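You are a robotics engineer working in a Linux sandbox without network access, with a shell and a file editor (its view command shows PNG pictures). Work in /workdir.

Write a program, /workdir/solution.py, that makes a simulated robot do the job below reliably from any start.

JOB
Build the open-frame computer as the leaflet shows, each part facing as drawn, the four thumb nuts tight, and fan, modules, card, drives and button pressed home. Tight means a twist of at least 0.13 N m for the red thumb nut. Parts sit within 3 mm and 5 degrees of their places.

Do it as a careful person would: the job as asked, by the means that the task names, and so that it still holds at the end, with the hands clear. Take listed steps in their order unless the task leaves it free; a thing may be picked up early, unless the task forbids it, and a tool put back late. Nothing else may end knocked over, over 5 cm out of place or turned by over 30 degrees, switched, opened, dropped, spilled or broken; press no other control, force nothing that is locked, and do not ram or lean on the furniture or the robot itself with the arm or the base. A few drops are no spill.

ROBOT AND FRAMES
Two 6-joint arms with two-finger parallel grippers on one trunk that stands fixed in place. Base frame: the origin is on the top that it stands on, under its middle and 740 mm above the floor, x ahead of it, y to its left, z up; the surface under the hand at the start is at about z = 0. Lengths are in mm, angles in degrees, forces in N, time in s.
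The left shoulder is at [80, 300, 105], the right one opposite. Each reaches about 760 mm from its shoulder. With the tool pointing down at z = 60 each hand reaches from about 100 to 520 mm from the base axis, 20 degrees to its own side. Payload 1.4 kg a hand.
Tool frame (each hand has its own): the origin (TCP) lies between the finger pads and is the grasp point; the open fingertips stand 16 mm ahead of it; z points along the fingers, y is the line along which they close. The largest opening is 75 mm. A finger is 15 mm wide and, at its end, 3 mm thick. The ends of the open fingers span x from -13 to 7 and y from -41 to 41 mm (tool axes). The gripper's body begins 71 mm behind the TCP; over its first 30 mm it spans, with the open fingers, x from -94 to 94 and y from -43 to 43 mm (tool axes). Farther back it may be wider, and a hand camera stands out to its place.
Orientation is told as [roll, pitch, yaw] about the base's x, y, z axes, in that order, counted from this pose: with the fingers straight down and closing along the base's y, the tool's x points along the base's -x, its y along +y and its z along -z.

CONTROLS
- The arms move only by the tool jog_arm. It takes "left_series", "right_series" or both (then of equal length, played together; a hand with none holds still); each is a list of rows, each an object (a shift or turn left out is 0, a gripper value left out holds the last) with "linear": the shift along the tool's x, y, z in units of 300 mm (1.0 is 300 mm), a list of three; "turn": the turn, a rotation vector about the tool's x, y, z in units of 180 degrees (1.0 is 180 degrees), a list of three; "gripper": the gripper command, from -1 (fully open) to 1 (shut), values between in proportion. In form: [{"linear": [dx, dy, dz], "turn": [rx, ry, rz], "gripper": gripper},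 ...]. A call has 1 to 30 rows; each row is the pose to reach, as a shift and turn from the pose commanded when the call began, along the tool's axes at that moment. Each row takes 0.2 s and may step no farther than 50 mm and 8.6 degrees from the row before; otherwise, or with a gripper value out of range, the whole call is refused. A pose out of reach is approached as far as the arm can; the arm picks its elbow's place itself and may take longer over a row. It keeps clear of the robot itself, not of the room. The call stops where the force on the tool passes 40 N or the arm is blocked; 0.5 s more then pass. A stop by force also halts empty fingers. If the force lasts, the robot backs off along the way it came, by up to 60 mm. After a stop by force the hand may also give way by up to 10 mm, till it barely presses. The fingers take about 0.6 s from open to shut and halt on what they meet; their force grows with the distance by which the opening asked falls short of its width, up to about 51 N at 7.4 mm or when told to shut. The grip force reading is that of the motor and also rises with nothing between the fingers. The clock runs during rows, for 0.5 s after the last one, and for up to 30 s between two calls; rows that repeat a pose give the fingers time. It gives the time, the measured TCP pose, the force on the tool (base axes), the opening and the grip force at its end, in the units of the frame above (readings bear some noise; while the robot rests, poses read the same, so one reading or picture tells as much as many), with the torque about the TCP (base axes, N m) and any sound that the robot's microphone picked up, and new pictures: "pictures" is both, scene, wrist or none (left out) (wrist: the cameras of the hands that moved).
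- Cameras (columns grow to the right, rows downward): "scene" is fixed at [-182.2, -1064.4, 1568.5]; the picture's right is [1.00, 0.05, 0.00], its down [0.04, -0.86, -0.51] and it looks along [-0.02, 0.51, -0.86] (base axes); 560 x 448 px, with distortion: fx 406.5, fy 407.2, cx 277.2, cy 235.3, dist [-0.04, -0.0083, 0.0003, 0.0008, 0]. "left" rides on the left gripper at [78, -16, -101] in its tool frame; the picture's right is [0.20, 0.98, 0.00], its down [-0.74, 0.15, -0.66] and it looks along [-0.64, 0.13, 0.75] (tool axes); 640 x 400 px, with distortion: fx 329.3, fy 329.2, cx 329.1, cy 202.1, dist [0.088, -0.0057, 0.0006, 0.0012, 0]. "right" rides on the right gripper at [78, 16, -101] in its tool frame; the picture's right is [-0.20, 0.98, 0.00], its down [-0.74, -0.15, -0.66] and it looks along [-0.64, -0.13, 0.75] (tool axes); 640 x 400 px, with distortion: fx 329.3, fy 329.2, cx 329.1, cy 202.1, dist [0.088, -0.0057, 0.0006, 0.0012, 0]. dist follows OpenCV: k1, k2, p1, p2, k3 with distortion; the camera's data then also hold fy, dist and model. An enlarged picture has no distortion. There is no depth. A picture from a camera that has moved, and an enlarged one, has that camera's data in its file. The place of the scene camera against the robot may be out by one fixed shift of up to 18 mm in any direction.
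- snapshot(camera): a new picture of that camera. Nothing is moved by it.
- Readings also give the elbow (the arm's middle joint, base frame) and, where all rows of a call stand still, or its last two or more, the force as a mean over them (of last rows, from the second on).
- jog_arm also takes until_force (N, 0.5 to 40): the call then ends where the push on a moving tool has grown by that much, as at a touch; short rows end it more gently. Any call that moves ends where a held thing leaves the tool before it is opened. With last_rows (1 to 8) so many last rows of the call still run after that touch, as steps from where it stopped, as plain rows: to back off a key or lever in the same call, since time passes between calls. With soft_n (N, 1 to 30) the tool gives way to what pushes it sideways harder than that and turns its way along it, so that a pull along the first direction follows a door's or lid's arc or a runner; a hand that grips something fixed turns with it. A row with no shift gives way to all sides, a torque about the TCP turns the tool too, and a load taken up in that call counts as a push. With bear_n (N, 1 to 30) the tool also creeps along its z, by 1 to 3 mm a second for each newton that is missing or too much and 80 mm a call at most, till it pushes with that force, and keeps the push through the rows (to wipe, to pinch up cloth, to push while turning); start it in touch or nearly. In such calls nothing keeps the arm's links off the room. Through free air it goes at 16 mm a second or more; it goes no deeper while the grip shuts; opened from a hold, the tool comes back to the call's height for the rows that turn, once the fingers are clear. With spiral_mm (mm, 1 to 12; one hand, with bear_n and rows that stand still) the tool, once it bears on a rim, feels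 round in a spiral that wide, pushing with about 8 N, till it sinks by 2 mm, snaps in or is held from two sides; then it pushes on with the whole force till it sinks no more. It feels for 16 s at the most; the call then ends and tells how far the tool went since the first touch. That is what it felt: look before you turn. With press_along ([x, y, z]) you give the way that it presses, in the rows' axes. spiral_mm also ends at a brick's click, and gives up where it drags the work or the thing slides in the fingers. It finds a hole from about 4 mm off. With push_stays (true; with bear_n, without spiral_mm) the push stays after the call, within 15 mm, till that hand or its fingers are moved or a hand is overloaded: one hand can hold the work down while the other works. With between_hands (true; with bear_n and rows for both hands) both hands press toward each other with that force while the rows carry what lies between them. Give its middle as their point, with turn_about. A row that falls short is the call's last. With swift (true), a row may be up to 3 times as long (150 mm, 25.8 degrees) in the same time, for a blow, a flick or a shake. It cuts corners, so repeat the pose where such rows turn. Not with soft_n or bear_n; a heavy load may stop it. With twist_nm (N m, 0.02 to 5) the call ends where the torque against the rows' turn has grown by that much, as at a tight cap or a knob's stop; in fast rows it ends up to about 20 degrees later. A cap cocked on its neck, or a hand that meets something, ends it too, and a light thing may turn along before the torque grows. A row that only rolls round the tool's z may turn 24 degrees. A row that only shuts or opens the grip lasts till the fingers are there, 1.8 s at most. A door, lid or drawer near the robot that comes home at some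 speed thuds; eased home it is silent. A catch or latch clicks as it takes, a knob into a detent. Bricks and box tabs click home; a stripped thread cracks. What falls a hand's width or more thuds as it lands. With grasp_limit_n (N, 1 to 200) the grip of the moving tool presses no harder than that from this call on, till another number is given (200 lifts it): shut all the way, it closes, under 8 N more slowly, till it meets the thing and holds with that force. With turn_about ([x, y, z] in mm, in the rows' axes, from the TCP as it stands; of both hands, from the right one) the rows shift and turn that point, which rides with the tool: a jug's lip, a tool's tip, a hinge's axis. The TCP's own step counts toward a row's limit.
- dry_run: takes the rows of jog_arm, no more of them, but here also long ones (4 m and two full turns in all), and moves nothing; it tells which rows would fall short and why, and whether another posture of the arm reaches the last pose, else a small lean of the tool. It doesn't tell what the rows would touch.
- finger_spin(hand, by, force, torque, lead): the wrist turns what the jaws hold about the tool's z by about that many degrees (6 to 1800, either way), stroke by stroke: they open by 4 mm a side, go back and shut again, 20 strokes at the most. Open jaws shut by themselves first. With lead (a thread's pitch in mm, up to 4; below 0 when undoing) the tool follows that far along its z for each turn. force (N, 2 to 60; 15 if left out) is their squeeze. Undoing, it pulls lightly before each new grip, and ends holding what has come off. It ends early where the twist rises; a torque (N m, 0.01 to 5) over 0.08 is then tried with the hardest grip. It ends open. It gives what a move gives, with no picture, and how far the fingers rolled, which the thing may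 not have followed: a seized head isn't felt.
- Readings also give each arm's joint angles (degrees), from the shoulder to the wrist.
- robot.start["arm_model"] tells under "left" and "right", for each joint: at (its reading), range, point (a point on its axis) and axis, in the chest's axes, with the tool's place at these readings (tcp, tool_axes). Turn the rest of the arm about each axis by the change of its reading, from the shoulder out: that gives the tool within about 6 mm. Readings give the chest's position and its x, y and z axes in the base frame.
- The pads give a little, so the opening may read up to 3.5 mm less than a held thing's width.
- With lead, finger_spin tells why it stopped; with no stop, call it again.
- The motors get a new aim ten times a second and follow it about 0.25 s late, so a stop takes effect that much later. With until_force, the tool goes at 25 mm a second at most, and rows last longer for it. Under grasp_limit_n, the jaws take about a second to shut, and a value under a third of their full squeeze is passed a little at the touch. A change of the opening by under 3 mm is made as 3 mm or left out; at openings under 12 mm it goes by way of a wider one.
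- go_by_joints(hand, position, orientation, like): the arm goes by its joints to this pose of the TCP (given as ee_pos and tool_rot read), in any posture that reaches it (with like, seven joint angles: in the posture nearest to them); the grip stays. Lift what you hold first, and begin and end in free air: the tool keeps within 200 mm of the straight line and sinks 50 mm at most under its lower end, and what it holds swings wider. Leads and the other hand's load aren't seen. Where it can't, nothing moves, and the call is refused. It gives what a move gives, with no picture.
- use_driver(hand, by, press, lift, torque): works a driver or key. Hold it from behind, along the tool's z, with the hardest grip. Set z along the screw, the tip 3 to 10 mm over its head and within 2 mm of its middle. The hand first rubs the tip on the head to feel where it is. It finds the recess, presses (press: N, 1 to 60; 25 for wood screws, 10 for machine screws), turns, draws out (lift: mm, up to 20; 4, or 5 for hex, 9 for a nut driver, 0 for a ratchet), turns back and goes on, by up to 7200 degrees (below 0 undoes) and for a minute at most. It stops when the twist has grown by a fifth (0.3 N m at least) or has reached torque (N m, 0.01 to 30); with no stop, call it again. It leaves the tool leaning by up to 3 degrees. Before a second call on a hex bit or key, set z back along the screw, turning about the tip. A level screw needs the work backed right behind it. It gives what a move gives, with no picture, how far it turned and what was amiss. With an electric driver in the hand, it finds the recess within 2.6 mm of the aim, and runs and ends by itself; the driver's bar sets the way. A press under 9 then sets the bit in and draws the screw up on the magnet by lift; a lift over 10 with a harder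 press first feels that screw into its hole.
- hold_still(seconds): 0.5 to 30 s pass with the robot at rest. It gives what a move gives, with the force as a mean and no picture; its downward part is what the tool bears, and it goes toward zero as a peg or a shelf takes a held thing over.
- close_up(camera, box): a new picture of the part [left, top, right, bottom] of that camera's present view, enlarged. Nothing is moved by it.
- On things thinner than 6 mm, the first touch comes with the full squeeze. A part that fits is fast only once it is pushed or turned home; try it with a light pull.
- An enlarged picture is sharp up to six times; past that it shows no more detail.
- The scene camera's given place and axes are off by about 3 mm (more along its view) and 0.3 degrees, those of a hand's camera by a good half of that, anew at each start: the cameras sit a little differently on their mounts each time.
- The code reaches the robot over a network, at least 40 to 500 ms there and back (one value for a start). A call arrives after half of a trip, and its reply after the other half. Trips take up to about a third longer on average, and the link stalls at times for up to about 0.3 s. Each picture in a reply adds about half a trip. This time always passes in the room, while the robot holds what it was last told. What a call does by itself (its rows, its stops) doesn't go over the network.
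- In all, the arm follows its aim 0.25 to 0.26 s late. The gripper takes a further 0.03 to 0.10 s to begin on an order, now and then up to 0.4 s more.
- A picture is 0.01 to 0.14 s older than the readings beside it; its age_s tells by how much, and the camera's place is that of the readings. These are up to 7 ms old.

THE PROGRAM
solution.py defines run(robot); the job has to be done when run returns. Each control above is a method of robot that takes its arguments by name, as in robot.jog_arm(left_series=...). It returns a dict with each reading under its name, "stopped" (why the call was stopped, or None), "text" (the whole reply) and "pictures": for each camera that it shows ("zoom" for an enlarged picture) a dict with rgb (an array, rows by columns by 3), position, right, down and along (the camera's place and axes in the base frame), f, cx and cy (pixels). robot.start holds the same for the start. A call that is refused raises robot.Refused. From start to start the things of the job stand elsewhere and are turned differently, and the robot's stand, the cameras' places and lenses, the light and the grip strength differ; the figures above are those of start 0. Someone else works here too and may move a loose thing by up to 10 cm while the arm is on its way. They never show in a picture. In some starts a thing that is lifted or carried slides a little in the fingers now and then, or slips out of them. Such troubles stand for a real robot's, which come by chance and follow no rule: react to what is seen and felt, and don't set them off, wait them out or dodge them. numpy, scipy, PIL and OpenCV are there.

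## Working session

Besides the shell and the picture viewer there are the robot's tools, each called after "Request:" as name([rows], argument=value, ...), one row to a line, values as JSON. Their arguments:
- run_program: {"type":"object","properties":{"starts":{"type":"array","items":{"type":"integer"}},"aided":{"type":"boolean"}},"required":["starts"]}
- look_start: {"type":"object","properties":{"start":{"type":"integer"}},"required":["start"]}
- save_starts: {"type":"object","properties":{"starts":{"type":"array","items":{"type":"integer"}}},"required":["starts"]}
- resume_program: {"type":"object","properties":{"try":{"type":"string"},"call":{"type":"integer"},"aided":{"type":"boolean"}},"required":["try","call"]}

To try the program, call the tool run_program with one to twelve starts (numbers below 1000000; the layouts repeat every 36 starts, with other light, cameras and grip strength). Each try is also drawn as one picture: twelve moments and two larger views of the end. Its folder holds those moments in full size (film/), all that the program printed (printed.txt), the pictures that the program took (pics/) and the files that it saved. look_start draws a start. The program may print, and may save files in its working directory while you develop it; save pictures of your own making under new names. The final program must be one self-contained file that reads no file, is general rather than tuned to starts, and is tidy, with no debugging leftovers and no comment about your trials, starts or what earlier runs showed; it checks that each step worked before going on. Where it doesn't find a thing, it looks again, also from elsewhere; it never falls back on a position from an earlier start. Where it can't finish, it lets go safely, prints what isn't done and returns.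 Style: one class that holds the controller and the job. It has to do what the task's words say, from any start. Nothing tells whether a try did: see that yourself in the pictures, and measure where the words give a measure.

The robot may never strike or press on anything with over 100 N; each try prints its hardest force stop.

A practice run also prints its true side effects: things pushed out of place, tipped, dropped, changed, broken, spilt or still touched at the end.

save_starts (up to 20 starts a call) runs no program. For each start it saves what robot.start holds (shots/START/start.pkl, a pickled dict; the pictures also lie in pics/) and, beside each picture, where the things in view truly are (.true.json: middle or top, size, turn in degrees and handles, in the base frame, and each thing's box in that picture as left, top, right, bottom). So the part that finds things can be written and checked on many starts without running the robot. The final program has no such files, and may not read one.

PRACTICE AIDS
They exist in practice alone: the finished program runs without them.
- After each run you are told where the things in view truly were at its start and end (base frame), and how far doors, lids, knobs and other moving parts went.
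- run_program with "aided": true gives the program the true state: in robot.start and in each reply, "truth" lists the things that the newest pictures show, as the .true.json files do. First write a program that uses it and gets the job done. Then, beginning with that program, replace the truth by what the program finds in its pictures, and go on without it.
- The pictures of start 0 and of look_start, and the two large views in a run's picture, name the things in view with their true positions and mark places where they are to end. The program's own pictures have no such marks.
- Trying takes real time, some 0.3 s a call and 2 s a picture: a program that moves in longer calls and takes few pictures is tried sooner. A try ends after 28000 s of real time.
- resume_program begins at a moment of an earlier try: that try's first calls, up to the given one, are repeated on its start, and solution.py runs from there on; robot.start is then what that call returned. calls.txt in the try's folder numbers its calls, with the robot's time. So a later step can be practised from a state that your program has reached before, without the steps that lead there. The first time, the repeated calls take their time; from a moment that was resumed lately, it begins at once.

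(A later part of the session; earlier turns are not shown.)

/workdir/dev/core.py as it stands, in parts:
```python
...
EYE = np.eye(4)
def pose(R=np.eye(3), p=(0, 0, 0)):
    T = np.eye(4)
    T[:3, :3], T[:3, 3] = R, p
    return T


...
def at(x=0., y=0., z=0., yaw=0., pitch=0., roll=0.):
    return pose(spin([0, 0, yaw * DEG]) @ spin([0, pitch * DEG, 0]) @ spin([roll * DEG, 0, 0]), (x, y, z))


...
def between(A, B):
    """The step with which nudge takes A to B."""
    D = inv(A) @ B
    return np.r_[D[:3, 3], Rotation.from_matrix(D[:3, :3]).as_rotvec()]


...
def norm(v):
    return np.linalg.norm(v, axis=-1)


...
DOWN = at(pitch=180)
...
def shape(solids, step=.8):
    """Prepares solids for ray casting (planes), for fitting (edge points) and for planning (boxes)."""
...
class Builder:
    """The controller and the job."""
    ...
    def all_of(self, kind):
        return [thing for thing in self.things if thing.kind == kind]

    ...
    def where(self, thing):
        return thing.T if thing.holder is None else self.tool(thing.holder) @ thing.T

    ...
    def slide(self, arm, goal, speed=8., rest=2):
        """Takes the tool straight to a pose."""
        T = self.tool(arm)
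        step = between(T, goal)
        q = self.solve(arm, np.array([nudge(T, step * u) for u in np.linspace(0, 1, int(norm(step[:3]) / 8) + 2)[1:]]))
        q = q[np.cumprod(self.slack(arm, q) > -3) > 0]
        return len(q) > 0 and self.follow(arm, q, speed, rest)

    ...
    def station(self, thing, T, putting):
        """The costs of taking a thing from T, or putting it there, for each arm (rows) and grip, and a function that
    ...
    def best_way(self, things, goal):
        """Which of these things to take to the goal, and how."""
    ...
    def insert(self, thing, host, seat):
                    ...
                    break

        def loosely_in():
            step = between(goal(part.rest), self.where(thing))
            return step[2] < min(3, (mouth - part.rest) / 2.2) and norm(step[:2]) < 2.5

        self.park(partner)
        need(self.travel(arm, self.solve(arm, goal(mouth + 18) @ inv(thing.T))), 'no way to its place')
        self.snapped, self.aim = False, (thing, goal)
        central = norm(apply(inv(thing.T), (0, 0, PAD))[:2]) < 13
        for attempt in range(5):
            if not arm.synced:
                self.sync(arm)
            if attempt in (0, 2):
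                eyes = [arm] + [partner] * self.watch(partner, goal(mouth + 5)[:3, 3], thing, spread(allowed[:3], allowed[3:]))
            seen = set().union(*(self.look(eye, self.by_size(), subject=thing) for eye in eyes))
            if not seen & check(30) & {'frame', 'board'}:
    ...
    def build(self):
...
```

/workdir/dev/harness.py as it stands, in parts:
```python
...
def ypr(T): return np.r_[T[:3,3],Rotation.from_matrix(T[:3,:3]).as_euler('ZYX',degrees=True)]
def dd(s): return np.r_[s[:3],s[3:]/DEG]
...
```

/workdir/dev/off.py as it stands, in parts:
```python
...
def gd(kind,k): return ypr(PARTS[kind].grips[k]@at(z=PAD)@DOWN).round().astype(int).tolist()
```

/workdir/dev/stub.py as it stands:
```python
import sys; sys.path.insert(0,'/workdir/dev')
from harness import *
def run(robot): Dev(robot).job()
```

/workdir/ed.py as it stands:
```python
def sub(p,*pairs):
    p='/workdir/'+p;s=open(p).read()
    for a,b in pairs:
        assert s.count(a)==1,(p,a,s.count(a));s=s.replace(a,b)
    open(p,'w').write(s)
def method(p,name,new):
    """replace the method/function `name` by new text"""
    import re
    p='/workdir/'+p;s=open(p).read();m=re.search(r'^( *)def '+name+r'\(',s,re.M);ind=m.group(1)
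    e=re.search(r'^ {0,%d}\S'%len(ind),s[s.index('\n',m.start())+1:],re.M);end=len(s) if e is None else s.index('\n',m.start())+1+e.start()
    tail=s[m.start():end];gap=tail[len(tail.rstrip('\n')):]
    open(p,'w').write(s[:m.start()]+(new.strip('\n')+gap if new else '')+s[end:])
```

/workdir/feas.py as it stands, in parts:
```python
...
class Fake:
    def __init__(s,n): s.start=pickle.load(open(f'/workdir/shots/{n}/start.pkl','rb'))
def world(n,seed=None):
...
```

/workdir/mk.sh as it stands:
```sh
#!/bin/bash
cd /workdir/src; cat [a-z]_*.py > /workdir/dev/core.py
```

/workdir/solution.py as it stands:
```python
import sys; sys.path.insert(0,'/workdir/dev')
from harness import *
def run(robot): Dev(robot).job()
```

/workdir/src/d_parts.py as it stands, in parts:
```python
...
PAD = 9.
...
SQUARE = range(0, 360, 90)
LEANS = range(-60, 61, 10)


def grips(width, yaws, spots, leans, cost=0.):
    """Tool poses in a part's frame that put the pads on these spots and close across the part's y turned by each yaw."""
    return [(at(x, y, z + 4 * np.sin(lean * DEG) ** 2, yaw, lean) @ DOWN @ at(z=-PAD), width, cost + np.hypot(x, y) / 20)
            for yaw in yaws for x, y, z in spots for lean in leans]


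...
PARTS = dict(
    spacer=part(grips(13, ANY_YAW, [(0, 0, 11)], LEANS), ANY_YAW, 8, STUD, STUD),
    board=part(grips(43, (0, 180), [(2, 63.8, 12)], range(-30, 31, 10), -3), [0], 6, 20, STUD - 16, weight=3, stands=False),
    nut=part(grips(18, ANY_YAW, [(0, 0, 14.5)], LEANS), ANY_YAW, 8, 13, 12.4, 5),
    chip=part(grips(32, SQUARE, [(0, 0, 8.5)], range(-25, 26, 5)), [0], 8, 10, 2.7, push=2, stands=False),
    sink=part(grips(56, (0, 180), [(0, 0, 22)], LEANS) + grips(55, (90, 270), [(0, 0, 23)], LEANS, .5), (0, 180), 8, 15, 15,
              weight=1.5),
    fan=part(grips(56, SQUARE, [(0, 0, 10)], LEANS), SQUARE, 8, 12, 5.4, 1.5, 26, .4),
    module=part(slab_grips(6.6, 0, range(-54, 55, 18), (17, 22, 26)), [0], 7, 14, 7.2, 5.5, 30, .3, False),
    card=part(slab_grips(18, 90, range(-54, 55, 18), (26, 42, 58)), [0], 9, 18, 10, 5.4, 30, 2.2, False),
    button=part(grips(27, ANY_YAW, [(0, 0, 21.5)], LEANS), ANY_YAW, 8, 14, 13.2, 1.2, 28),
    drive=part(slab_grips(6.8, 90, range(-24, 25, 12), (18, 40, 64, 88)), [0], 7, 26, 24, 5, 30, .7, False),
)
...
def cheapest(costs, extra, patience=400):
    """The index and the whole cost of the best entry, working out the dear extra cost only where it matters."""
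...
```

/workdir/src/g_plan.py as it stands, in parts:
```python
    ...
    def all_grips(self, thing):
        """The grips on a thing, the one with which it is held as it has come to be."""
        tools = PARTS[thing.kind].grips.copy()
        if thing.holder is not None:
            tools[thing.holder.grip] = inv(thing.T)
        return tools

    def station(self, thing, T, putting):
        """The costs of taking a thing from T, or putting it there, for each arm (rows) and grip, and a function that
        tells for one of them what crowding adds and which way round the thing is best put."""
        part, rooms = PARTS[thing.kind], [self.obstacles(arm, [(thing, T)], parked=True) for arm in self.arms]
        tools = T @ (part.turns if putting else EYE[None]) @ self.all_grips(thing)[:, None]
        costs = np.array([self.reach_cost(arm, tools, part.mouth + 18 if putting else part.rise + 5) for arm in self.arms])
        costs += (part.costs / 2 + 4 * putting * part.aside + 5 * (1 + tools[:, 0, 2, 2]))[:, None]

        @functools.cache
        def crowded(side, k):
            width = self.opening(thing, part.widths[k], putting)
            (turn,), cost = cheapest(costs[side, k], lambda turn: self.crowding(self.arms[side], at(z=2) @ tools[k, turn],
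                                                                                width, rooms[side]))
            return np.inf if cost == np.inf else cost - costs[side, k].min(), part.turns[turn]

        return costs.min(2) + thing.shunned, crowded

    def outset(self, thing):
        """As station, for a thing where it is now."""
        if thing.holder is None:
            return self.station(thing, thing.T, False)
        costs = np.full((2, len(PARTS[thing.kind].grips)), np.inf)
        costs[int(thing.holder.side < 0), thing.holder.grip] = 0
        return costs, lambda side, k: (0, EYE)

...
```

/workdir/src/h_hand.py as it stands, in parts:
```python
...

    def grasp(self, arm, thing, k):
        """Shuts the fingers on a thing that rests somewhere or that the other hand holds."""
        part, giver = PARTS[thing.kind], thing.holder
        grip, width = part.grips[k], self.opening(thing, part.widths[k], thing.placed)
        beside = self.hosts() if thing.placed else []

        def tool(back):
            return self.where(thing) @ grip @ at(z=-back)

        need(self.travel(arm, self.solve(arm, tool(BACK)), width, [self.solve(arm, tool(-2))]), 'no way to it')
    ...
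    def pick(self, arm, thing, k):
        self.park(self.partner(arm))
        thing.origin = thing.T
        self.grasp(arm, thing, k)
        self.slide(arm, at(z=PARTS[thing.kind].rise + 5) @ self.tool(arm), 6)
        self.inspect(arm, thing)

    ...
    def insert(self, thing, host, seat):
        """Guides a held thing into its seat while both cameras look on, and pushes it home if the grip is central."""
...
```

```bash
cd /workdir; cat ed.py; cat dev/off.py; ls runs | tail -40 | tr '\n' ' '; ls runs/040_start57 | head -40 | tr '\n' ' '; cat summ.py
```

```text
def sub(p,*pairs):
    p='/workdir/'+p;s=open(p).read()
    for a,b in pairs:
        assert s.count(a)==1,(p,a,s.count(a));s=s.replace(a,b)
    open(p,'w').write(s)
def method(p,name,new):
    """replace the method/function `name` by new text"""
    import re
    p='/workdir/'+p;s=open(p).read();m=re.search(r'^( *)def '+name+r'\(',s,re.M);ind=m.group(1)
    e=re.search(r'^ {0,%d}\S'%len(ind),s[s.index('\n',m.start())+1:],re.M);end=len(s) if e is None else s.index('\n',m.start())+1+e.start()
    tail=s[m.start():end];gap=tail[len(tail.rstrip('\n')):]
    open(p,'w').write(s[:m.start()]+(new.strip('\n')+gap if new else '')+s[end:])
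import sys;sys.path.insert(0,'/workdir/dev')
from harness import *
import glob
def offline(run,n):
    s=Dev.__new__(Dev);d=pickle.load(open(glob.glob(f'/workdir/runs/{run}*')[0]+f'/ck_{n}.pkl','rb'));s.__dict__.update(d)
    for t in s.things: t.shape=SHAPES[t.kind]
    s.say=print;s.tm={};s.holds=[];return s
def gd(kind,k): return ypr(PARTS[kind].grips[k]@at(z=PAD)@DOWN).round().astype(int).tolist()
025_start21 026_start21 027_start21 028_start21 029_start21 030_start21 031_start21 032_start21 033_start21 034_start21 035_start21 036_start36 036_start37 036_start38 036_start39 036_start40 036_start41 036_start42 036_start43 036_start44 036_start45 036_start46 036_start47 037_start45 038_start48 038_start49 038_start50 038_start51 038_start52 038_start53 038_start54 038_start55 038_start56 038_start57 038_start58 038_start59 039_start49 040_start51 040_start57 rep calls.txt ck_1166.pkl ck_1346.pkl ck_1399.pkl ck_1475.pkl ck_152.pkl ck_1538.pkl ck_1579.pkl ck_1675.pkl ck_1738.pkl ck_1789.pkl ck_232.pkl ck_282.pkl ck_341.pkl ck_400.pkl ck_467.pkl ck_662.pkl ck_858.pkl ck_922.pkl ck_990.pkl film film.png log.pkl log.txt pics printed.txt solution.py v import sys,glob,re
for d in sorted(glob.glob('/workdir/runs/'+sys.argv[1]+'*')):
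    L=open(d+'/log.txt').read().split('\n');out=[];last=0;tr=[]
    for l in L:
        m=re.match(r'\[(\d+) (\d+)s (\d+)r\] (.*)',l)
        if m:
            n=int(m[1]);w=m[4].split()
            if w[0]=='CHECKPOINT': out.append(f'{w[1][:3]}{n-last}'+('{'+','.join(tr)+'}' if tr else ''));last=n;tr=[]
            elif w[0]=='GAVE': tr.append('GAVEUP')
            elif w[0]=='REFOUND': tr.append('refound')
            elif w[0]=='WAY':
                h=''.join(x[0] for x in re.findall(r"\('(left|right)'",l))+('T' if re.search(r'\] \[[-\d. ]+\]$',l) else '')
                if len(h)>1: tr.append(h)
            elif w[0]=='times': out.append(f'| {m[3]}r')
        elif re.match(r'\w+( hand)?: ',l): tr.append(l.split(': ',1)[1].replace('it ','')[:22])
        elif 'STOP' in l: tr.append('STOP:'+re.sub(r'.*hand\): ','',l)[4:16])
        elif 'Traceback' in l: tr.append('CRASH')
    s=' '.join(out)+str(tr or '')
    s=re.sub(r'([^,{}]+)(,\1)+(?=[,}])',lambda m:m[1]+'*%d'%(m[0].count(',')+1),s)
    print(d.split('start')[1],s)
```

```bash
cd /workdir; cat > /tmp/e1.py <<'E'
import sys;sys.path.insert(0,'/workdir')
from ed import *
method('src/d_parts.py','part','''
def part(all_grips, turns, play, rise, mouth, rest=0., push=4., weight=0., stands=True, yields=None):
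    """turns: the yaws that look alike; play: room beside each finger; rise: the lift that frees it; mouth and rest: its
    height over its seat when it starts to go in and when it lies there loose; push: the force that seats it;
    stands: whether it can be put down on the table; yields: the axis about which fingers that come askew turn it."""
    tools, widths, costs = map(np.array, zip(*all_grips))
    pads, skews = (tools @ at(z=PAD))[:, :3, 3], [at(**{yields: angle}) for angle in SKEWS] if yields else [EYE]
    askew = np.array([[pose(p=pad) @ skew @ pose(p=-pad) @ tool for skew in skews] for pad, tool in zip(pads, tools)])
    return Record(grips=tools, askew=askew, widths=widths, costs=costs, aside=(norm(pads[:, :2]) > 13) & (push > 20),
                  turns=np.array([at(yaw=yaw) for yaw in turns]), round=len(turns) > 4, play=play, rise=rise, mouth=mouth,
                  rest=rest, push=push, snaps=push > 20, weight=weight, stands=stands)
''')
sub('src/d_parts.py',("LEANS = range(-60, 61, 10)\n","LEANS = range(-60, 61, 10)\nSKEWS = np.array([0, 4, -4, 8, -8, 12, -12])\n"),
("              weight=1.5),","              weight=1.5, yields='yaw'),"),
("fan=part(grips(56, SQUARE, [(0, 0, 10)], LEANS), SQUARE, 8, 12, 5.4, 1.5, 26, .4),",
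 "fan=part([(at(yaw=yaw) @ T, width, cost) for yaw in SQUARE for T, width, cost in\n              grips(56, [0], [(0, 0, 10), (-16, 0, 10), (16, 0, 10)], range(-45, 46, 5))],\n             SQUARE, 8, 12, 5.4, 1.5, 26, .4, yields='yaw'),"),
("5.5, 30, .3, False)","5.5, 30, .3, False, 'roll')"),("30, 2.2, False)","30, 2.2, False, 'pitch')"),("30, .7, False)","30, .7, False, 'pitch')"))
sub('src/g_plan.py',
("tells for one of them what crowding adds and which way round the thing is best put.","tells for one of them what crowding adds, and which way round the thing is best put or how the hand best comes."),
("        tools = T @ (part.turns if putting else EYE[None]) @ self.all_grips(thing)[:, None]\n",
 "        tools = T @ (part.turns @ self.all_grips(thing)[:, None] if putting else part.askew)\n"),
("        costs += (part.costs / 2 + 4 * putting * part.aside + 5 * (1 + tools[:, 0, 2, 2]))[:, None]\n",
 "        costs += (part.costs / 2 + 4 * putting * part.aside + 5 * (1 + tools[:, 0, 2, 2]))[:, None]\n        costs += 0 if putting else np.abs(SKEWS[:tools.shape[1]]) * .8\n"),
("cost - costs[side, k].min(), part.turns[turn]","cost - costs[side, k].min(), part.turns[turn] if putting else part.askew[k, turn]"))
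sub('src/h_hand.py',
("    def grasp(self, arm, thing, k):\n        \"\"\"Shuts the fingers on a thing that rests somewhere or that the other hand holds.\"\"\"",
 "    def grasp(self, arm, thing, k, askew=None):\n        \"\"\"Shuts the fingers on a thing that rests somewhere or that the other hand holds.\"\"\""),
("            return self.where(thing) @ grip @ at(z=-back)","            return self.where(thing) @ (grip if askew is None else askew) @ at(z=-back)"),
("        self.grasp(arm, thing, k)\n        self.slide(arm, at(z=PARTS","        self.grasp(arm, thing, k, self.outset(thing)[1](int(arm.side < 0), k)[1])\n        self.slide(arm, at(z=PARTS"))
E
python /tmp/e1.py; ./mk.sh; cat > unreach.py <<'E'
import sys
from feas import *
for n,kind in ((0,'card'),(1,'module'),(20,'module'),(8,'fan'),(7,'module'),(19,'module'),(4,'fan'),(17,'drive')):
  for seed in range(3):
    b=world(n,seed)
    for t in b.all_of(kind):
        costs,crowded=b.outset(t)
        (side,k),c=cheapest(costs,lambda *h:crowded(*h)[0])
        print(n,kind,ypr(t.T)[[0,1,3]],np.isfinite(costs).sum(1),round(c,1),ypr(crowded(side,k)[1]@at(z=PAD)@DOWN).round(),dd(between(PARTS[kind].grips[k],crowded(side,k)[1]))[3:].round())
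E
python unreach.py
```

```text
0 card [ 187.69 -754.91  -68.  ] [  0 117] 5.9 [ -0. -18.  58.  89.  20.  -4.] [4. 0. 1.]
0 card [ 187.69 -754.91  -68.  ] [  0 125] 4.9 [ 0.  0. 58. 89. 10. -4.] [ 4. -0.  1.]
0 card [ 187.69 -754.91  -68.  ] [  0 122] 5.2 [ 0.  0. 58. 89. 10. -4.] [ 4. -0.  1.]
1 module [513. 443. -64.] [140   0] 1.7 [  0.   0.  26. 180.  20.   0.] [0. 0. 0.]
1 module [547. 459. -64.] [117   0] 5.7 [ 18.   0.  26. 179.  20.  -4.] [4. 0. 1.]
1 module [513. 443. -64.] [134   0] 2.5 [  0.   0.  26. 180.  20.   0.] [0. 0. 0.]
1 module [547. 459. -64.] [112   0] 6.6 [ 36.   0.  26. 179.  20.  -4.] [4. 0. 1.]
1 module [513. 443. -64.] [129   0] 3.6 [ 54.   0.  26. 180.  20.   0.] [0. 0. 0.]
1 module [547. 459. -64.] [106   0] 7.7 [  0.   0.  26. 179.  10.  -8.] [ 8. -0.  1.]
20 module [509. 442. -72.] [136   0] 3.2 [ 36.   0.  26. 180.  10.   0.] [ 0. -0. -0.]
20 module [545. 454. -72.] [117   0] 7.3 [  0.   0.  26. 180.   0.  -8.] [ 8. -0. -0.]
20 module [509. 442. -72.] [133   0] 4.4 [  0.  -0.  26. 180.  -0.  -4.] [ 4. -0. -0.]
20 module [545. 454. -72.] [107   0] 7.7 [  0.   0.  26. 180.   0.  -8.] [ 8. -0. -0.]
20 module [509. 442. -72.] [128   0] 4.9 [  0.  -0.  26. 180.  -0.  -4.] [ 4. -0. -0.]
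20 module [545. 454. -72.] [98  0] 8.2 [  0.   0.  26. 180.   0.  -8.] [ 8. -0. -0.]
8 fan [516. 693. 173.] [15  0] 9.3 [ -0. -16.  12. -98. -45.   0.] [6. 0. 6.]
8 fan [516. 693. 173.] [17  0] 9.3 [ -0. -16.  12. -98. -45.   0.] [6. 0. 6.]
8 fan [516. 693. 173.] [17  0] 9.3 [ -0. -16.  12. -98. -45.   0.] [6. 0. 6.]
7 module [537. 351. -69.] [137   0] 1.0 [  0.   0.  26. 180.  20.   0.] [0. 0. 0.]
7 module [573. 365. -69.] [123   0] 4.2 [ 36.   0.  26. 180.  30.   0.] [0. 0. 0.]
7 module [537. 351. -69.] [134   0] 1.4 [  0.   0.  26. 180.  20.   0.] [0. 0. 0.]
7 module [573. 365. -69.] [118   0] 4.9 [  0.   0.  26. 179.  20.  -4.] [4. 0. 1.]
7 module [537. 351. -69.] [130   0] 1.9 [  0.   0.  26. 180.  20.   0.] [0. 0. 0.]
7 module [573. 365. -69.] [114   0] 5.6 [  0.   0.  26. 179.  20.  -4.] [4. 0. 1.]
19 module [534. 221. -76.] [128   1] 0.8 [  0.   0.  26. 180.  10.   0.] [ 0. -0. -0.]
19 module [571. 229. -76.] [122   0] 1.2 [  0.   0.  26. 180.  20.   0.] [0. 0. 0.]
19 module [534. 221. -76.] [126   1] 0.8 [  0.   0.  26. 180.  20.   0.] [0. 0. 0.]
19 module [571. 229. -76.] [120   0] 1.7 [  0.   0.  26. 180.  30.   0.] [0. 0. 0.]
19 module [534. 221. -76.] [121   1] 1.0 [  0.   0.  26. 180.  20.   0.] [0. 0. 0.]
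19 module [571. 229. -76.] [117   0] 2.0 [  0.   0.  26. 180.  30.   0.] [0. 0. 0.]
4 fan [519. 620. -13.] [44  0] 1.3 [  0.   0.  11.  90. -35.   0.] [0. 0. 0.]
4 fan [519. 620. -13.] [44  0] 1.3 [  0.   0.  11.  90. -35.   0.] [0. 0. 0.]
4 fan [519. 620. -13.] [42  0] 1.2 [  0.   0.  11.  90. -35.   0.] [0. 0. 0.]
17 drive [354. 741. -72.] [35  0] 1.3 [  0.   0.  88.  90. -40.   0.] [-0. -0.  0.]
17 drive [342. 779. -72.] [31  0] 1.9 [ -0. -12.  88.  90. -40.   0.] [-0. -0.  0.]
17 drive [354. 741. -72.] [35  0] 1.3 [  0.   0.  88.  90. -40.   0.] [-0. -0.  0.]
17 drive [342. 779. -72.] [31  0] 1.9 [ -0. -12.  88.  90. -40.   0.] [-0. -0.  0.]
17 drive [354. 741. -72.] [35  0] 1.4 [  0.   0.  88.  90. -40.   0.] [-0. -0.  0.]
17 drive [342. 779. -72.] [31  0] 1.9 [ -0. -12.  88.  90. -40.   0.] [-0. -0.  0.]
```

```bash
cd /workdir; cat > ho.py <<'E'
import sys
from feas import *
from off import gd
B=at(BOARD_X,0,17.6)
for n in map(int,sys.argv[2:]):
    b=world(n);fr=b.all_of('frame')[0]
    for kind,host,seat in STEPS:
        loose=[t for t in b.all_of(kind) if not t.placed]
        if not loose or not b.all_of(host): continue
        G=b.all_of(host)[0].T@seat
        if kind==sys.argv[1]:
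            t0=time.time();way,t=b.best_way(loose,G)
            tk,pt=b.outset(t),b.station(t,G,True)
            print(n,ypr(t.T)[[0,1,3]].round(),ypr(G)[[0,1,3]].round(),round(way.cost,1),[(a.name[0],gd(kind,k)) for a,k in way.holds],f'{time.time()-t0:.0f}s')
            for side in (0,1):
                for nm,st in (('take',tk),('put',pt)):
                    ks=np.flatnonzero(np.isfinite(st[0][side]));c=[(st[0][side,k]+st[1](side,k)[0],k) for k in ks];c=sorted(x for x in c if x[0]<np.inf)
                    if c: print('   ',nm,'LR'[side],len(c),' '.join(f"{x:.0f}:{max(gd(kind,k)[:2],key=abs)},{gd(kind,k)[2]},{round(np.degrees(np.arctan2(-PARTS[kind].grips[k][:2,2].sum(),-PARTS[kind].grips[k][2,2])))}" for x,k in c[::max(1,len(c)//14)]))
        else: t=loose[0]
        t.T=G;t.placed=True
E
python ho.py card 1 3 8 12 13 15
```

```text
1 [ 210. -307.  -61.] [327. 311. -90.] 16.1 [('r', [0, 0, 58, 90, 0, 0]), ('l', [0, -54, 42, 90, 70, -180]), ('r', [0, 18, 26, 90, -40, 180]), ('l', [0, 0, 58, 90, -20, 0])] 3s
    put L 39 1:0,58,-20 1:0,58,-30 2:0,58,0 6:18,58,-20 6:-18,58,-20 6:18,58,-30 6:36,58,-20 6:-36,58,-20 6:36,58,-30 6:18,58,-40 6:54,58,-20 7:54,58,-10 7:-54,58,-10 7:54,58,-30 7:-36,58,0 7:-54,58,0 8:0,58,-70 9:18,58,-60 16:54,58,-40 18:36,58,-60
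    take R 36 1:0,58,0 1:18,58,0 1:36,58,-10 1:18,58,10 2:-18,58,10 2:54,58,-10 2:54,58,-20 2:0,58,20 3:-18,58,20 3:18,58,20 3:36,58,20 4:-36,58,10 5:-36,58,0 6:-54,58,0 6:-54,58,10 7:-54,58,20 7:18,58,-20 10:0,58,-20
3 [ 217. -357.  -65.] [371. 268. -96.] 15.9 [('r', [0, 0, 58, 90, -10, 0]), ('l', [0, -54, 42, 90, 70, -180]), ('r', [0, 18, 26, 90, -40, 180]), ('l', [0, 0, 58, 90, -20, 0])] 0s
    put L 48 1:0,58,-10 2:0,58,-40 4:0,58,-60 6:-18,58,-20 6:-18,58,-30 6:-36,58,-20 6:-36,58,-30 6:-54,58,-10 6:-54,58,-20 7:54,58,-30 7:0,58,-70 7:-18,58,-50 8:-36,58,-50 9:-18,58,-60 12:-18,58,-70 16:54,58,-40
    take R 94 0:0,58,-10 1:-18,58,-10 1:36,58,-10 1:0,58,-10 2:18,58,-20 2:-36,58,-20 2:-36,58,10 2:54,58,10 2:18,58,20 3:-54,58,-10 3:36,58,20 4:-36,58,-40 6:-18,58,-40 8:0,58,-50 11:-36,58,-50 14:36,58,-60
8 [ 209. -262.  -56.] [361. 307. -90.] 16.0 [('r', [0, 0, 58, 90, 0, 0]), ('l', [0, -54, 42, 90, 70, -180]), ('r', [0, 18, 26, 90, -40, 180]), ('l', [0, 0, 58, 90, -10, 0])] 0s
    take L 8 13:0,58,60 14:-18,58,60 15:18,58,60 17:0,58,50 18:-36,58,60 21:-36,58,70 23:-18,58,70 24:0,58,70
    put L 46 1:0,58,-10 2:0,58,-40 4:0,58,-60 6:18,58,-20 6:-18,58,-30 6:36,58,-10 6:36,58,-30 6:-18,58,-40 6:-54,58,-20 7:18,58,0 7:-36,58,-40 7:-18,58,-50 9:36,58,-40 9:-54,42,-30 16:18,58,-70 18:36,58,-60
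    take R 27 0:0,58,0 1:18,58,-10 1:18,58,0 1:0,58,10 1:36,58,-10 1:36,58,0 1:36,58,-20 1:18,58,10 2:-18,58,10 2:54,58,-10 2:54,58,0 2:54,58,-20 2:36,58,10 2:54,58,-30 2:0,58,20 2:54,58,10 3:-18,58,20 3:18,58,20 3:-36,58,20 4:0,58,-10 5:-18,58,0 7:36,58,20 7:-36,58,10 8:18,58,-20 12:-36,58,0 12:-18,58,-10 13:-54,58,10
12 [ 231. -246.  -86.] [334. 367. -90.] 15.8 [('r', [0, 0, 58, 90, -10, 0]), ('l', [0, -54, 42, 90, 70, -180]), ('r', [0, 18, 26, 90, -40, 180]), ('l', [0, 0, 58, 90, -10, 0])] 0s
    put L 50 1:0,58,-10 2:0,58,0 4:0,58,-60 6:18,58,-20 6:-18,58,-30 6:36,58,-20 6:18,58,0 6:18,58,-40 6:54,58,-10 7:-54,58,-20 7:-36,58,-40 7:0,58,-70 7:-54,58,-40 9:36,58,-40 9:-54,42,-30 12:-36,58,-70 17:36,58,-50
    take R 34 0:0,58,-10 1:0,58,-20 1:-18,58,-10 1:18,58,-20 1:0,58,10 1:36,58,0 1:-36,58,0 1:18,58,10 2:36,58,-30 2:54,58,-20 2:36,58,10 3:-54,58,10 3:-18,58,20 4:-54,58,20 5:-54,58,0 6:-36,58,-10 12:-54,58,-10
13 [ 202. -370. -118.] [355. 206. -86.] 14.9 [('r', [0, 18, 58, 90, 0, 0]), ('l', [0, -18, 26, 90, 0, 180]), ('r', [0, 0, 58, 90, -60, 0])] 0s
    put L 54 1:0,58,-10 2:0,58,0 4:0,58,-60 6:18,58,-20 6:-18,58,-30 6:36,58,-10 6:36,58,-30 6:-18,58,-40 6:-54,58,-20 7:18,58,0 7:-54,58,-30 7:18,58,-50 8:36,58,0 9:36,58,-40 9:-54,58,-60 10:-54,42,-50 12:-36,58,-70 16:54,58,-40
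    take R 17 1:18,58,0 1:0,58,10 1:36,58,-10 1:36,58,0 1:18,58,10 2:54,58,-10 2:0,58,0 2:54,58,0 2:54,58,-20 2:36,58,10 2:18,58,-10 2:0,58,20 2:54,58,10 3:-18,58,20 6:-18,58,10 11:-36,58,20 14:36,58,-20
    put R 14 5:0,58,-60 6:0,58,-70 9:-54,58,-40 9:-18,58,-60 9:-54,58,-60 9:-36,58,-60 10:18,58,-60 10:-36,58,-40 11:-18,58,-70 11:-36,58,-70 12:-36,58,-50 12:-18,58,-40 18:18,58,-70 19:-54,42,-70
15 [ 222. -326.  -89.] [232. 330. -89.] 16.2 [('r', [0, 0, 58, 90, 0, 0]), ('l', [0, -54, 42, 90, 70, -180]), ('r', [0, 18, 26, 90, -40, 180]), ('l', [0, 0, 58, 90, -10, 0])] 0s
    put L 14 1:0,58,-10 2:0,58,0 6:18,58,-10 6:18,58,-20 6:36,58,-10 6:36,58,-20 6:18,58,0 6:36,58,-30 6:54,58,-10 7:-18,58,0 7:54,58,-20 7:36,58,0 7:54,58,-30 7:54,58,0
    take R 18 0:0,58,0 1:18,58,-10 1:18,58,0 1:0,58,10 1:36,58,-10 1:36,58,0 1:36,58,-20 1:18,58,10 2:-18,58,10 2:54,58,-10 2:54,58,0 2:54,58,-20 2:36,58,10 2:54,58,-30 2:0,58,20 2:54,58,10 3:-18,58,20 6:-36,58,20
```

```bash
cd /workdir; cat > final.py <<'E'
"""Makes the single-file solution from src/."""
import glob,re,ast,builtins
s=''
for f in sorted(glob.glob('/workdir/src/[a-y]_*.py')):
    t=open(f).read()
    s=s.rstrip('\n')+('\n\n\n' if s and not t.lstrip('\n').startswith(' ') else '\n\n' if s else '')+t.lstrip('\n')
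s=re.sub(r'^ *self\.note\(.*\)\n','',s,flags=re.M)
s=s.replace("self.snapped, self.aim = False, (thing, goal)","self.snapped = False")
s=s.rstrip('\n')+'\n\n\ndef run(robot):\n    Builder(robot).build()\n'
s=re.sub(r'\n{4,}','\n\n\n',s)
open('/workdir/dev/final_solution.py','w').write(s)
tree=ast.parse(s);names=[n.id for n in ast.walk(tree) if isinstance(n,ast.Name) and isinstance(n.ctx,ast.Load)]+[n.attr for n in ast.walk(tree) if isinstance(n,ast.Attribute) and isinstance(n.ctx,ast.Load)]
defs=[n.name for n in ast.walk(tree) if isinstance(n,ast.FunctionDef)]+[n.id for n in ast.walk(tree) if isinstance(n,ast.Name) and isinstance(n.ctx,ast.Store)]+[a.asname or a.name for n in ast.walk(tree) if isinstance(n,(ast.Import,ast.ImportFrom)) for a in n.names]
args=[a.arg for n in ast.walk(tree) if isinstance(n,ast.arguments) for a in n.args+[x for x in (n.vararg,n.kwarg) if x]]+[n.name for n in ast.walk(tree) if isinstance(n,(ast.ExceptHandler,ast.ClassDef))]
print('unused:',sorted(set(defs)-set(names)-{'_','run','__init__'}))
print('undefined:',sorted({n.id for n in ast.walk(tree) if isinstance(n,ast.Name)}-set(defs)-set(args)-set(dir(builtins))))
L=s.split('\n');print(len(L),'lines;',sum(len(l)>130 for l in L),'over 130;',sum(len(l)>120 for l in L),'over 120; max',max(map(len,L)))
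E
python final.py; cd dev; python -c "
import time;t=time.time();import final_solution;print(time.time()-t)"; cd ..; python feas.py 0 1 8 20 2>&1 | cut -c1-400; cp dev/stub.py solution.py
```

```text
unused: []
undefined: []
2028 lines; 10 over 130; 79 over 120; max 145
1.2010536193847656
0 [ 342. -252.  -88.] {'spacer': 3, 'nut': 2, 'leaflet': 1} spa:r1(3s) boa:r3 nut:r1/210 nut:r1/204 chi:r2 sin:r2 fan:r3 mod:l7 mod:l3 car:r9 but:r1(5s) dri:lrlr15 dri:lrlr15
1 [313. 190. -90.] {'spacer': 3, 'nut': 2, 'chip': 1, 'button': 1} spa:l4 boa:l2 nut:l4/210 nut:r3/204 sin:l1 fan:l2 mod:l6 mod:l9 car:rlrl16 dri:l3 dri:l4
8 [347. 186. -90.] {'spacer': 4, 'nut': 3, 'leaflet': 1} boa:l2 nut:rT6(23s)/210 chi:l2 sin:l3 fan:l13 mod:l6 mod:l5 car:rlrl16 but:l2(4s) dri:l3 dri:l5
20 [328. 206.  -8.] {'spacer': 2, 'nut': 4, 'button': 1, 'leaflet': 1} spa:r2 spa:l2 boa:l3 chi:l2 sin:l2 fan:l1 mod:l6 mod:l8 car:rlr12 dri:lrl17 dri:lrlr20
```

Request:
run_program(starts=[60,61,62,63,64,65], aided=true)

```text
start 60: the program ran to its end; ended at 3204 s after 1705 calls; force stops 0; side effects: none; picture: runs/041_start60/film.png
truly, at the start (base frame, mm): open frame middle [292.0, 157.0, 23.0], turned -89.0 degrees; green motherboard middle [303.0, 445.0, 36.0], turned -90.0 degrees; heat sink middle [315.0, -212.0, 18.0], turned -88.0 degrees; red thumb nut middle [433.0, 104.0, 10.0], turned -19.0 degrees; heat sink fan middle [167.0, 610.0, 8.0], turned -93.0 degrees; ram module middle [444.0, 440.0, 21.0], turned -78.0 degrees; ram module middle [481.0, 449.0, 21.0], turned -78.0 degrees; graphics card middle [302.0, -336.0, 42.0], turned -76.0 degrees; solid-state drive middle [418.0, 633.0, 54.0], turned -104.0 degrees; solid-state drive middle [428.0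, 672.0, 54.0], turned -104.0 degrees; start button middle [452.0, -306.0, 12.0], turned 116.0 degrees; card stand middle [305.0, -337.0, 8.0], turned -76.0 degrees; module stand middle [463.0, 445.0, 5.0], turned -78.0 degrees; chip stand middle [416.0, -68.0, 7.0], turned -68.0 degrees; computer leaflet middle [611.0, 113.0, 133.0], turned -89.0 degrees; drive stand middle [423.0, 652.0, 11.0], turned -104.0 degrees
truly, at the end (base frame, mm): open frame middle [292.0, 157.0, 23.0], turned -89.0 degrees; green motherboard middle [291.0, 209.0, 48.0], turned -89.0 degrees; cpu chip middle [299.0, 187.0, 39.0], turned -89.0 degrees; heat sink middle [299.0, 187.0, 59.0], turned -89.0 degrees; red thumb nut middle [370.0, 116.0, 44.0], turned 25.0 degrees; red thumb nut middle [300.0, 132.0, 58.0], turned 14.0 degrees; heat sink fan middle [299.0, 187.0, 79.0], turned -179.0 degrees; ram module middle [229.0, 192.0, 51.0], turned -89.0 degrees; ram module middle [249.0, 192.0, 51.0], turned -89.0 degrees; graphics card middle [300.0, 278.0, 72.0], turned -89.0 degrees; solid-state drive middle [334.0, 64.0, 66.0], turned -89.0 degrees; solid-state drive middle [334.0, 25.0, 66.0], turned -89.0 degrees; motherboard rest middle [303.0, 445.0, 10.0], turned -90.0 degrees; module stand middle [463.0, 445.0, 5.0], turned -78.0 degrees; drive stand middle [423.0, 653.0, 11.0], turned -104.0 degrees

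start 61: the program ran to its end; ended at 5853 s after 3632 calls; force stops 0; side effects: none; picture: runs/041_start61/film.png
truly, at the start (base frame, mm): open frame middle [313.0, 240.0, 23.0], turned -90.0 degrees; green motherboard middle [304.0, 549.0, 36.0], turned -90.0 degrees; white spacer middle [554.0, -110.0, 8.0], turned 37.0 degrees; heat sink middle [116.0, -70.0, 18.0], turned -176.0 degrees; red thumb nut middle [460.0, 193.0, 10.0], turned -158.0 degrees; heat sink fan middle [167.0, 771.0, 8.0], turned -39.0 degrees; ram module middle [472.0, 558.0, 21.0], turned -97.0 degrees; ram module middle [509.0, 553.0, 21.0], turned -97.0 degrees; graphics card middle [296.0, -211.0, 42.0], turned -71.0 degrees; solid-state drive middle [424.0, 740.0, 54.0], turned -101.0 degrees; start button middle [466.0, 144.0, 12.0], turned 138.0 degrees; card stand middle [300.0, -212.0, 8.0], turned -71.0 degrees; computer leaflet middle [621.0, 224.0, 133.0], turned -92.0 degrees; module stand middle [491.0, 556.0, 5.0], turned -97.0 degrees
truly, at the end (base frame, mm): open frame middle [314.0, 240.0, 23.0], turned -90.0 degrees; green motherboard middle [313.0, 292.0, 48.0], turned -90.0 degrees; white spacer middle [391.0, 198.0, 24.0], turned 162.0 degrees; white spacer middle [237.0, 197.0, 24.0], turned 109.0 degrees; heat sink middle [320.0, 269.0, 59.0], turned -90.0 degrees; red thumb nut middle [321.0, 215.0, 58.0], turned -115.0 degrees; red thumb nut middle [391.0, 198.0, 44.0], turned 167.0 degrees; heat sink fan middle [320.0, 269.0, 79.0], turned -90.0 degrees; ram module middle [251.0, 275.0, 52.0], turned -90.0 degrees; graphics card middle [323.0, 361.0, 72.0], turned -90.0 degrees; solid-state drive middle [354.0, 147.0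, 66.0], turned -90.0 degrees; solid-state drive middle [354.0, 107.0, 66.0], turned -90.0 degrees; motherboard rest middle [304.0, 549.0, 10.0], turned -90.0 degrees; card stand middle [300.0, -211.0, 8.0], turned -71.0 degrees; module stand middle [491.0, 555.0, 5.0], turned -98.0 degrees

start 62: the program ran to its end; ended at 3481 s after 1793 calls; force stops 1, the hardest at 40 N; side effects: none; picture: runs/041_start62/film.png
truly, at the start (base frame, mm): open frame middle [278.0, -251.0, 23.0], turned -87.0 degrees; green motherboard middle [268.0, 50.0, 36.0], turned -95.0 degrees; white spacer middle [287.0, -567.0, 8.0], turned -20.0 degrees; white spacer middle [185.0, -572.0, 8.0], turned 97.0 degrees; white spacer middle [212.0, -652.0, 8.0], turned 33.0 degrees; cpu chip middle [373.0, -505.0, 16.0], turned -84.0 degrees; heat sink middle [76.0, -458.0, 18.0], turned 1.0 degrees; red thumb nut middle [467.0, -262.0, 10.0], turned 179.0 degrees; red thumb nut middle [310.0, -528.0, 10.0], turned -22.0 degrees; red thumb nut middle [450.0, -537.0, 10.0], turned 28.0 degrees; heat sink fan middle [281.0, 225.0, 8.0], turned -174.0 degrees; ram module middle [478.0, 11.0, 21.0], turned -73.0 degrees; ram module middle [514.0, 22.0, 21.0], turned -73.0 degrees; graphics card middle [391.0, -739.0, 42.0], turned -101.0 degrees; solid-state drive middle [399.0, 239.0, 54.0], turned -62.0 degrees; solid-state drive middle [381.0, 275.0, 54.0], turned -62.0 degrees
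truly, at the end (base frame, mm): open frame middle [273.0, -254.0, 23.0], turned -89.0 degrees; green motherboard middle [271.0, -203.0, 48.0], turned -89.0 degrees; heat sink middle [279.0, -226.0, 59.0], turned -89.0 degrees; red thumb nut middle [351.0, -294.0, 44.0], turned 32.0 degrees; heat sink fan middle [279.0, -226.0, 79.0], turned 91.0 degrees; ram module middle [229.0, -220.0, 51.0], turned -89.0 degrees; ram module middle [209.0, -220.0, 51.0], turned -88.0 degrees; graphics card middle [281.0, -134.0, 73.0], turned -89.0 degrees; solid-state drive middle [315.0, -346.0, 66.0], turned -89.0 degrees; solid-state drive middle [317.0, -386.0, 66.0], turned -88.0 degrees; start button middle [221.0, -369.0, 30.0], turned -38.0 degrees; chip stand middle [373.0, -505.0, 7.0], turned -84.0 degrees; drive stand middle [391.0, 256.0, 11.0], turned -61.0 degrees; card stand middle [394.0, -743.0, 8.0], turned -101.0 degrees

start 63: the program ran to its end; ended at 2610 s after 1679 calls; force stops 0; side effects: none; picture: runs/041_start63/film.png
truly, at the start (base frame, mm): open frame middle [316.0, -160.0, 23.0], turned -89.0 degrees; green motherboard middle [286.0, 151.0, 36.0], turned -89.0 degrees; white spacer middle [454.0, -201.0, 8.0], turned 84.0 degrees; white spacer middle [372.0, -357.0, 8.0], turned -172.0 degrees; white spacer middle [470.0, -332.0, 8.0], turned 173.0 degrees; cpu chip middle [271.0, -381.0, 16.0], turned -85.0 degrees; heat sink middle [243.0, -578.0, 18.0], turned 150.0 degrees; red thumb nut middle [485.0, -381.0, 10.0], turned 147.0 degrees; red thumb nut middle [408.0, -409.0, 10.0], turned 140.0 degrees; heat sink fan middle [83.0, 105.0, 8.0], turned 35.0 degrees; ram module middle [484.0, 145.0, 21.0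], turned -62.0 degrees; ram module middle [518.0, 163.0, 21.0], turned -62.0 degrees; graphics card middle [417.0, -604.0, 42.0], turned -97.0 degrees; solid-state drive middle [328.0, 328.0, 54.0], turned -94.0 degrees; solid-state drive middle [331.0, 368.0, 54.0], turned -94.0 degrees; start button middle [472.0, -157.0, 12.0], turned -172.0 degrees
truly, at the end (base frame, mm): open frame middle [316.0, -160.0, 23.0], turned -89.0 degrees; green motherboard middle [315.0, -108.0, 48.0], turned -89.0 degrees; white spacer middle [235.0, -16.0, 24.0], turned 108.0 degrees; white spacer middle [239.0, -204.0, 24.0], turned -180.0 degrees; heat sink middle [323.0, -131.0, 59.0], turned -88.0 degrees; red thumb nut middle [394.0, -200.0, 44.0], turned 88.0 degrees; red thumb nut middle [322.0, -75.0, 58.0], turned -63.0 degrees; red thumb nut middle [324.0, -185.0, 58.0], turned 101.0 degrees; red thumb nut middle [236.0, -16.0, 44.0], turned -164.0 degrees; heat sink fan middle [323.0, -131.0, 79.0], turned 92.0 degrees; ram module middle [253.0, -126.0, 51.0], turned -89.0 degrees; ram module middle [273.0, -125.0, 51.0], turned -89.0 degrees; graphics card middle [324.0, -39.0, 72.0], turned -89.0 degrees; solid-state drive middle [358.0, -252.0, 66.0], turned -89.0 degrees; solid-state drive middle [359.0, -292.0, 66.0], turned -88.0 degrees; start button middle [263.0, -274.0, 30.0], turned 142.0 degrees

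start 64: the program ran to its end; ended at 2836 s after 1564 calls; force stops 0; side effects: oc ram0 is still touched; picture: runs/041_start64/film.png
truly, at the start (base frame, mm): open frame middle [269.0, 88.0, 23.0], turned -89.0 degrees; green motherboard middle [291.0, 385.0, 36.0], turned -91.0 degrees; white spacer middle [520.0, -246.0, 8.0], turned -32.0 degrees; cpu chip middle [286.0, -167.0, 16.0], turned -76.0 degrees; heat sink middle [433.0, -184.0, 18.0], turned -72.0 degrees; heat sink fan middle [167.0, 562.0, 8.0], turned -180.0 degrees; ram module middle [482.0, 380.0, 21.0], turned -78.0 degrees; ram module middle [519.0, 388.0, 21.0], turned -78.0 degrees; graphics card middle [418.0, -376.0, 42.0], turned -106.0 degrees; solid-state drive middle [280.0, 562.0, 54.0], turned -113.0 degrees; solid-state drive middle [296.0, 599.0, 54.0], turned -113.0 degrees; start button middle [76.0, -69.0, 12.0], turned -42.0 degrees; card stand middle [420.0, -378.0, 8.0], turned -106.0 degrees; module stand middle [500.0, 384.0, 5.0], turned -78.0 degrees; computer leaflet middle [608.0, 65.0, 133.0], turned -93.0 degrees; drive stand middle [288.0, 581.0, 11.0], turned -113.0 degrees
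truly, at the end (base frame, mm): open frame middle [269.0, 88.0, 23.0], turned -89.0 degrees; green motherboard middle [267.0, 140.0, 48.0], turned -89.0 degrees; white spacer middle [193.0, 45.0, 24.0], turned 88.0 degrees; white spacer middle [190.0, 233.0, 24.0], turned 48.0 degrees; heat sink middle [276.0, 118.0, 59.0], turned 91.0 degrees; red thumb nut middle [276.0, 64.0, 58.0], turned 96.0 degrees; red thumb nut middle [346.0, 47.0, 44.0], turned -162.0 degrees; red thumb nut middle [190.0, 233.0, 44.0], turned 115.0 degrees; red thumb nut middle [275.0, 174.0, 58.0], turned 168.0 degrees; heat sink fan middle [276.0, 118.0, 79.0], turned 90.0 degrees; ram module middle [206.0, 32.0, 64.0], turned 94.0 degrees; ram module middle [226.0, 124.0, 51.0], turned -89.0 degrees; graphics card middle [418.0, -376.0, 42.0], turned -106.0 degrees; solid-state drive middle [280.0, 562.0, 54.0], turned -113.0 degrees; solid-state drive middle [296.0, 599.0, 54.0], turned -113.0 degrees; start button middle [76.0, -69.0, 12.0], turned -42.0 degrees
/workdir/dev/core.py:1730: UserWarning: Gimbal lock detected. Setting third angle to zero since it is not possible to uniquely determine all angles.
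  self.note('way', way, thing)

start 65: the program ran to its end; ended at 2601 s after 1650 calls; force stops 0; side effects: none; picture: runs/041_start65/film.png
truly, at the start (base frame, mm): open frame middle [313.0, 140.0, 23.0], turned -90.0 degrees; green motherboard middle [283.0, 444.0, 36.0], turned -91.0 degrees; cpu chip middle [267.0, -89.0, 16.0], turned -120.0 degrees; heat sink middle [505.0, -249.0, 18.0], turned -158.0 degrees; red thumb nut middle [465.0, -85.0, 10.0], turned 30.0 degrees; heat sink fan middle [107.0, 496.0, 8.0], turned 109.0 degrees; ram module middle [474.0, 425.0, 21.0], turned -79.0 degrees; ram module middle [511.0, 432.0, 21.0], turned -79.0 degrees; graphics card middle [329.0, -359.0, 42.0], turned -96.0 degrees; solid-state drive middle [422.0, 619.0, 54.0], turned -100.0 degrees; solid-state drive middle [428.0, 659.0, 54.0], turned -100.0 degrees; start button middle [398.0, -256.0, 12.0], turned -11.0 degrees; card stand middle [332.0, -360.0, 8.0], turned -96.0 degrees; module stand middle [493.0, 428.0, 5.0], turned -79.0 degrees; chip stand middle [267.0, -89.0, 7.0], turned -120.0 degrees; computer leaflet middle [612.0, 97.0, 133.0], turned -90.0 degrees
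truly, at the end (base frame, mm): open frame middle [313.0, 140.0, 23.0], turned -90.0 degrees; green motherboard middle [313.0, 192.0, 48.0], turned -90.0 degrees; white spacer middle [390.0, 99.0, 24.0], turned -50.0 degrees; cpu chip middle [321.0, 170.0, 39.0], turned -90.0 degrees; heat sink middle [320.0, 169.0, 59.0], turned -90.0 degrees; red thumb nut middle [321.0, 115.0, 58.0], turned -66.0 degrees; red thumb nut middle [390.0, 98.0, 44.0], turned 156.0 degrees; heat sink fan middle [320.0, 169.0, 79.0], turned 0.0 degrees; ram module middle [251.0, 176.0, 51.0], turned -90.0 degrees; ram module middle [271.0, 176.0, 51.0], turned -90.0 degrees; graphics card middle [324.0, 261.0, 72.0], turned -90.0 degrees; solid-state drive middle [353.0, 47.0, 66.0], turned -90.0 degrees; solid-state drive middle [353.0, 7.0, 66.0], turned -90.0 degrees; motherboard rest middle [283.0, 444.0, 10.0], turned -91.0 degrees; card stand middle [332.0, -360.0, 8.0], turned -96.0 degrees; drive stand middle [426.0, 642.0, 11.0], turned -100.0 degrees
```

```bash
cd /workdir; python summ.py 041
```

```text
60 sur152 spa64 spa48 spa50 spa67 boa92 nut179 nut149 chi58 sin64{the fingers missed it} nut162 nut138 fan44 mod56 mod58 car122{rlrl} but84 dri59 dri52 | 2304r
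61 sur152 spa64 spa50 spa56 spa57 boa67 nut158 nut135 chi57 sin66 nut157 nut145 fan112 mod48 mod70 car140{rlrl,the fingers missed it,lrl} but105 dri1018{does not go in*3,STOP:arm was bloc*4,does not go in,lrl} dri967{does not go in*5,lrl} | 5339r
62 sur153 spa59{is not where was seen} spa50 spa52 spa70 boa71 nut147 nut161 chi45 sin64 nut145 nut143 fan52{STOP:force on the} mod42{STOP:arm was bloc} mod42{STOP:arm was bloc} car52 but48 dri153{no way to it,does not snap in} dri233{no way to it*2,does not snap in} | 2562r
63 sur152 spa46 spa54 spa53 spa69 boa53 nut162 nut147 chi52 sin53 nut157{no way to it} nut166 fan46 mod46 mod32 car62 but50 dri132{lrlr} dri139{lrlr} | 2059r
64 sur152 spa49 spa57 spa52 spa44 boa63 nut168 nut147 chi94{the fingers missed it*2} sin60 nut135 nut142 fan92 mod47 mod238{is not where was seen,the fingers missed it,STOP:arm was bloc,the robot refuses: fou,lrl,the robot refuses: fou,lrl,the robot refuses: fou,lrlr,the robot refuses: fou,lrl,the robot refuses: fou,lrl,the robot refuses: fou,lrlr,the robot refuses: fou,lrl,the robot refuses: fou,lrl,the robot refuses: fou,lrl,the robot refuses: fou,GAVEUP} | 2103r['its place is out of re', 'its place is out of re', 'its place is out of re']
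65 sur152 spa97 spa53 spa47 spa58 boa50 nut174 nut143 chi55 sin60 nut151 nut147 fan42 mod67 mod58 car123{rlrl} but59 dri56 dri50 | 2060r
```

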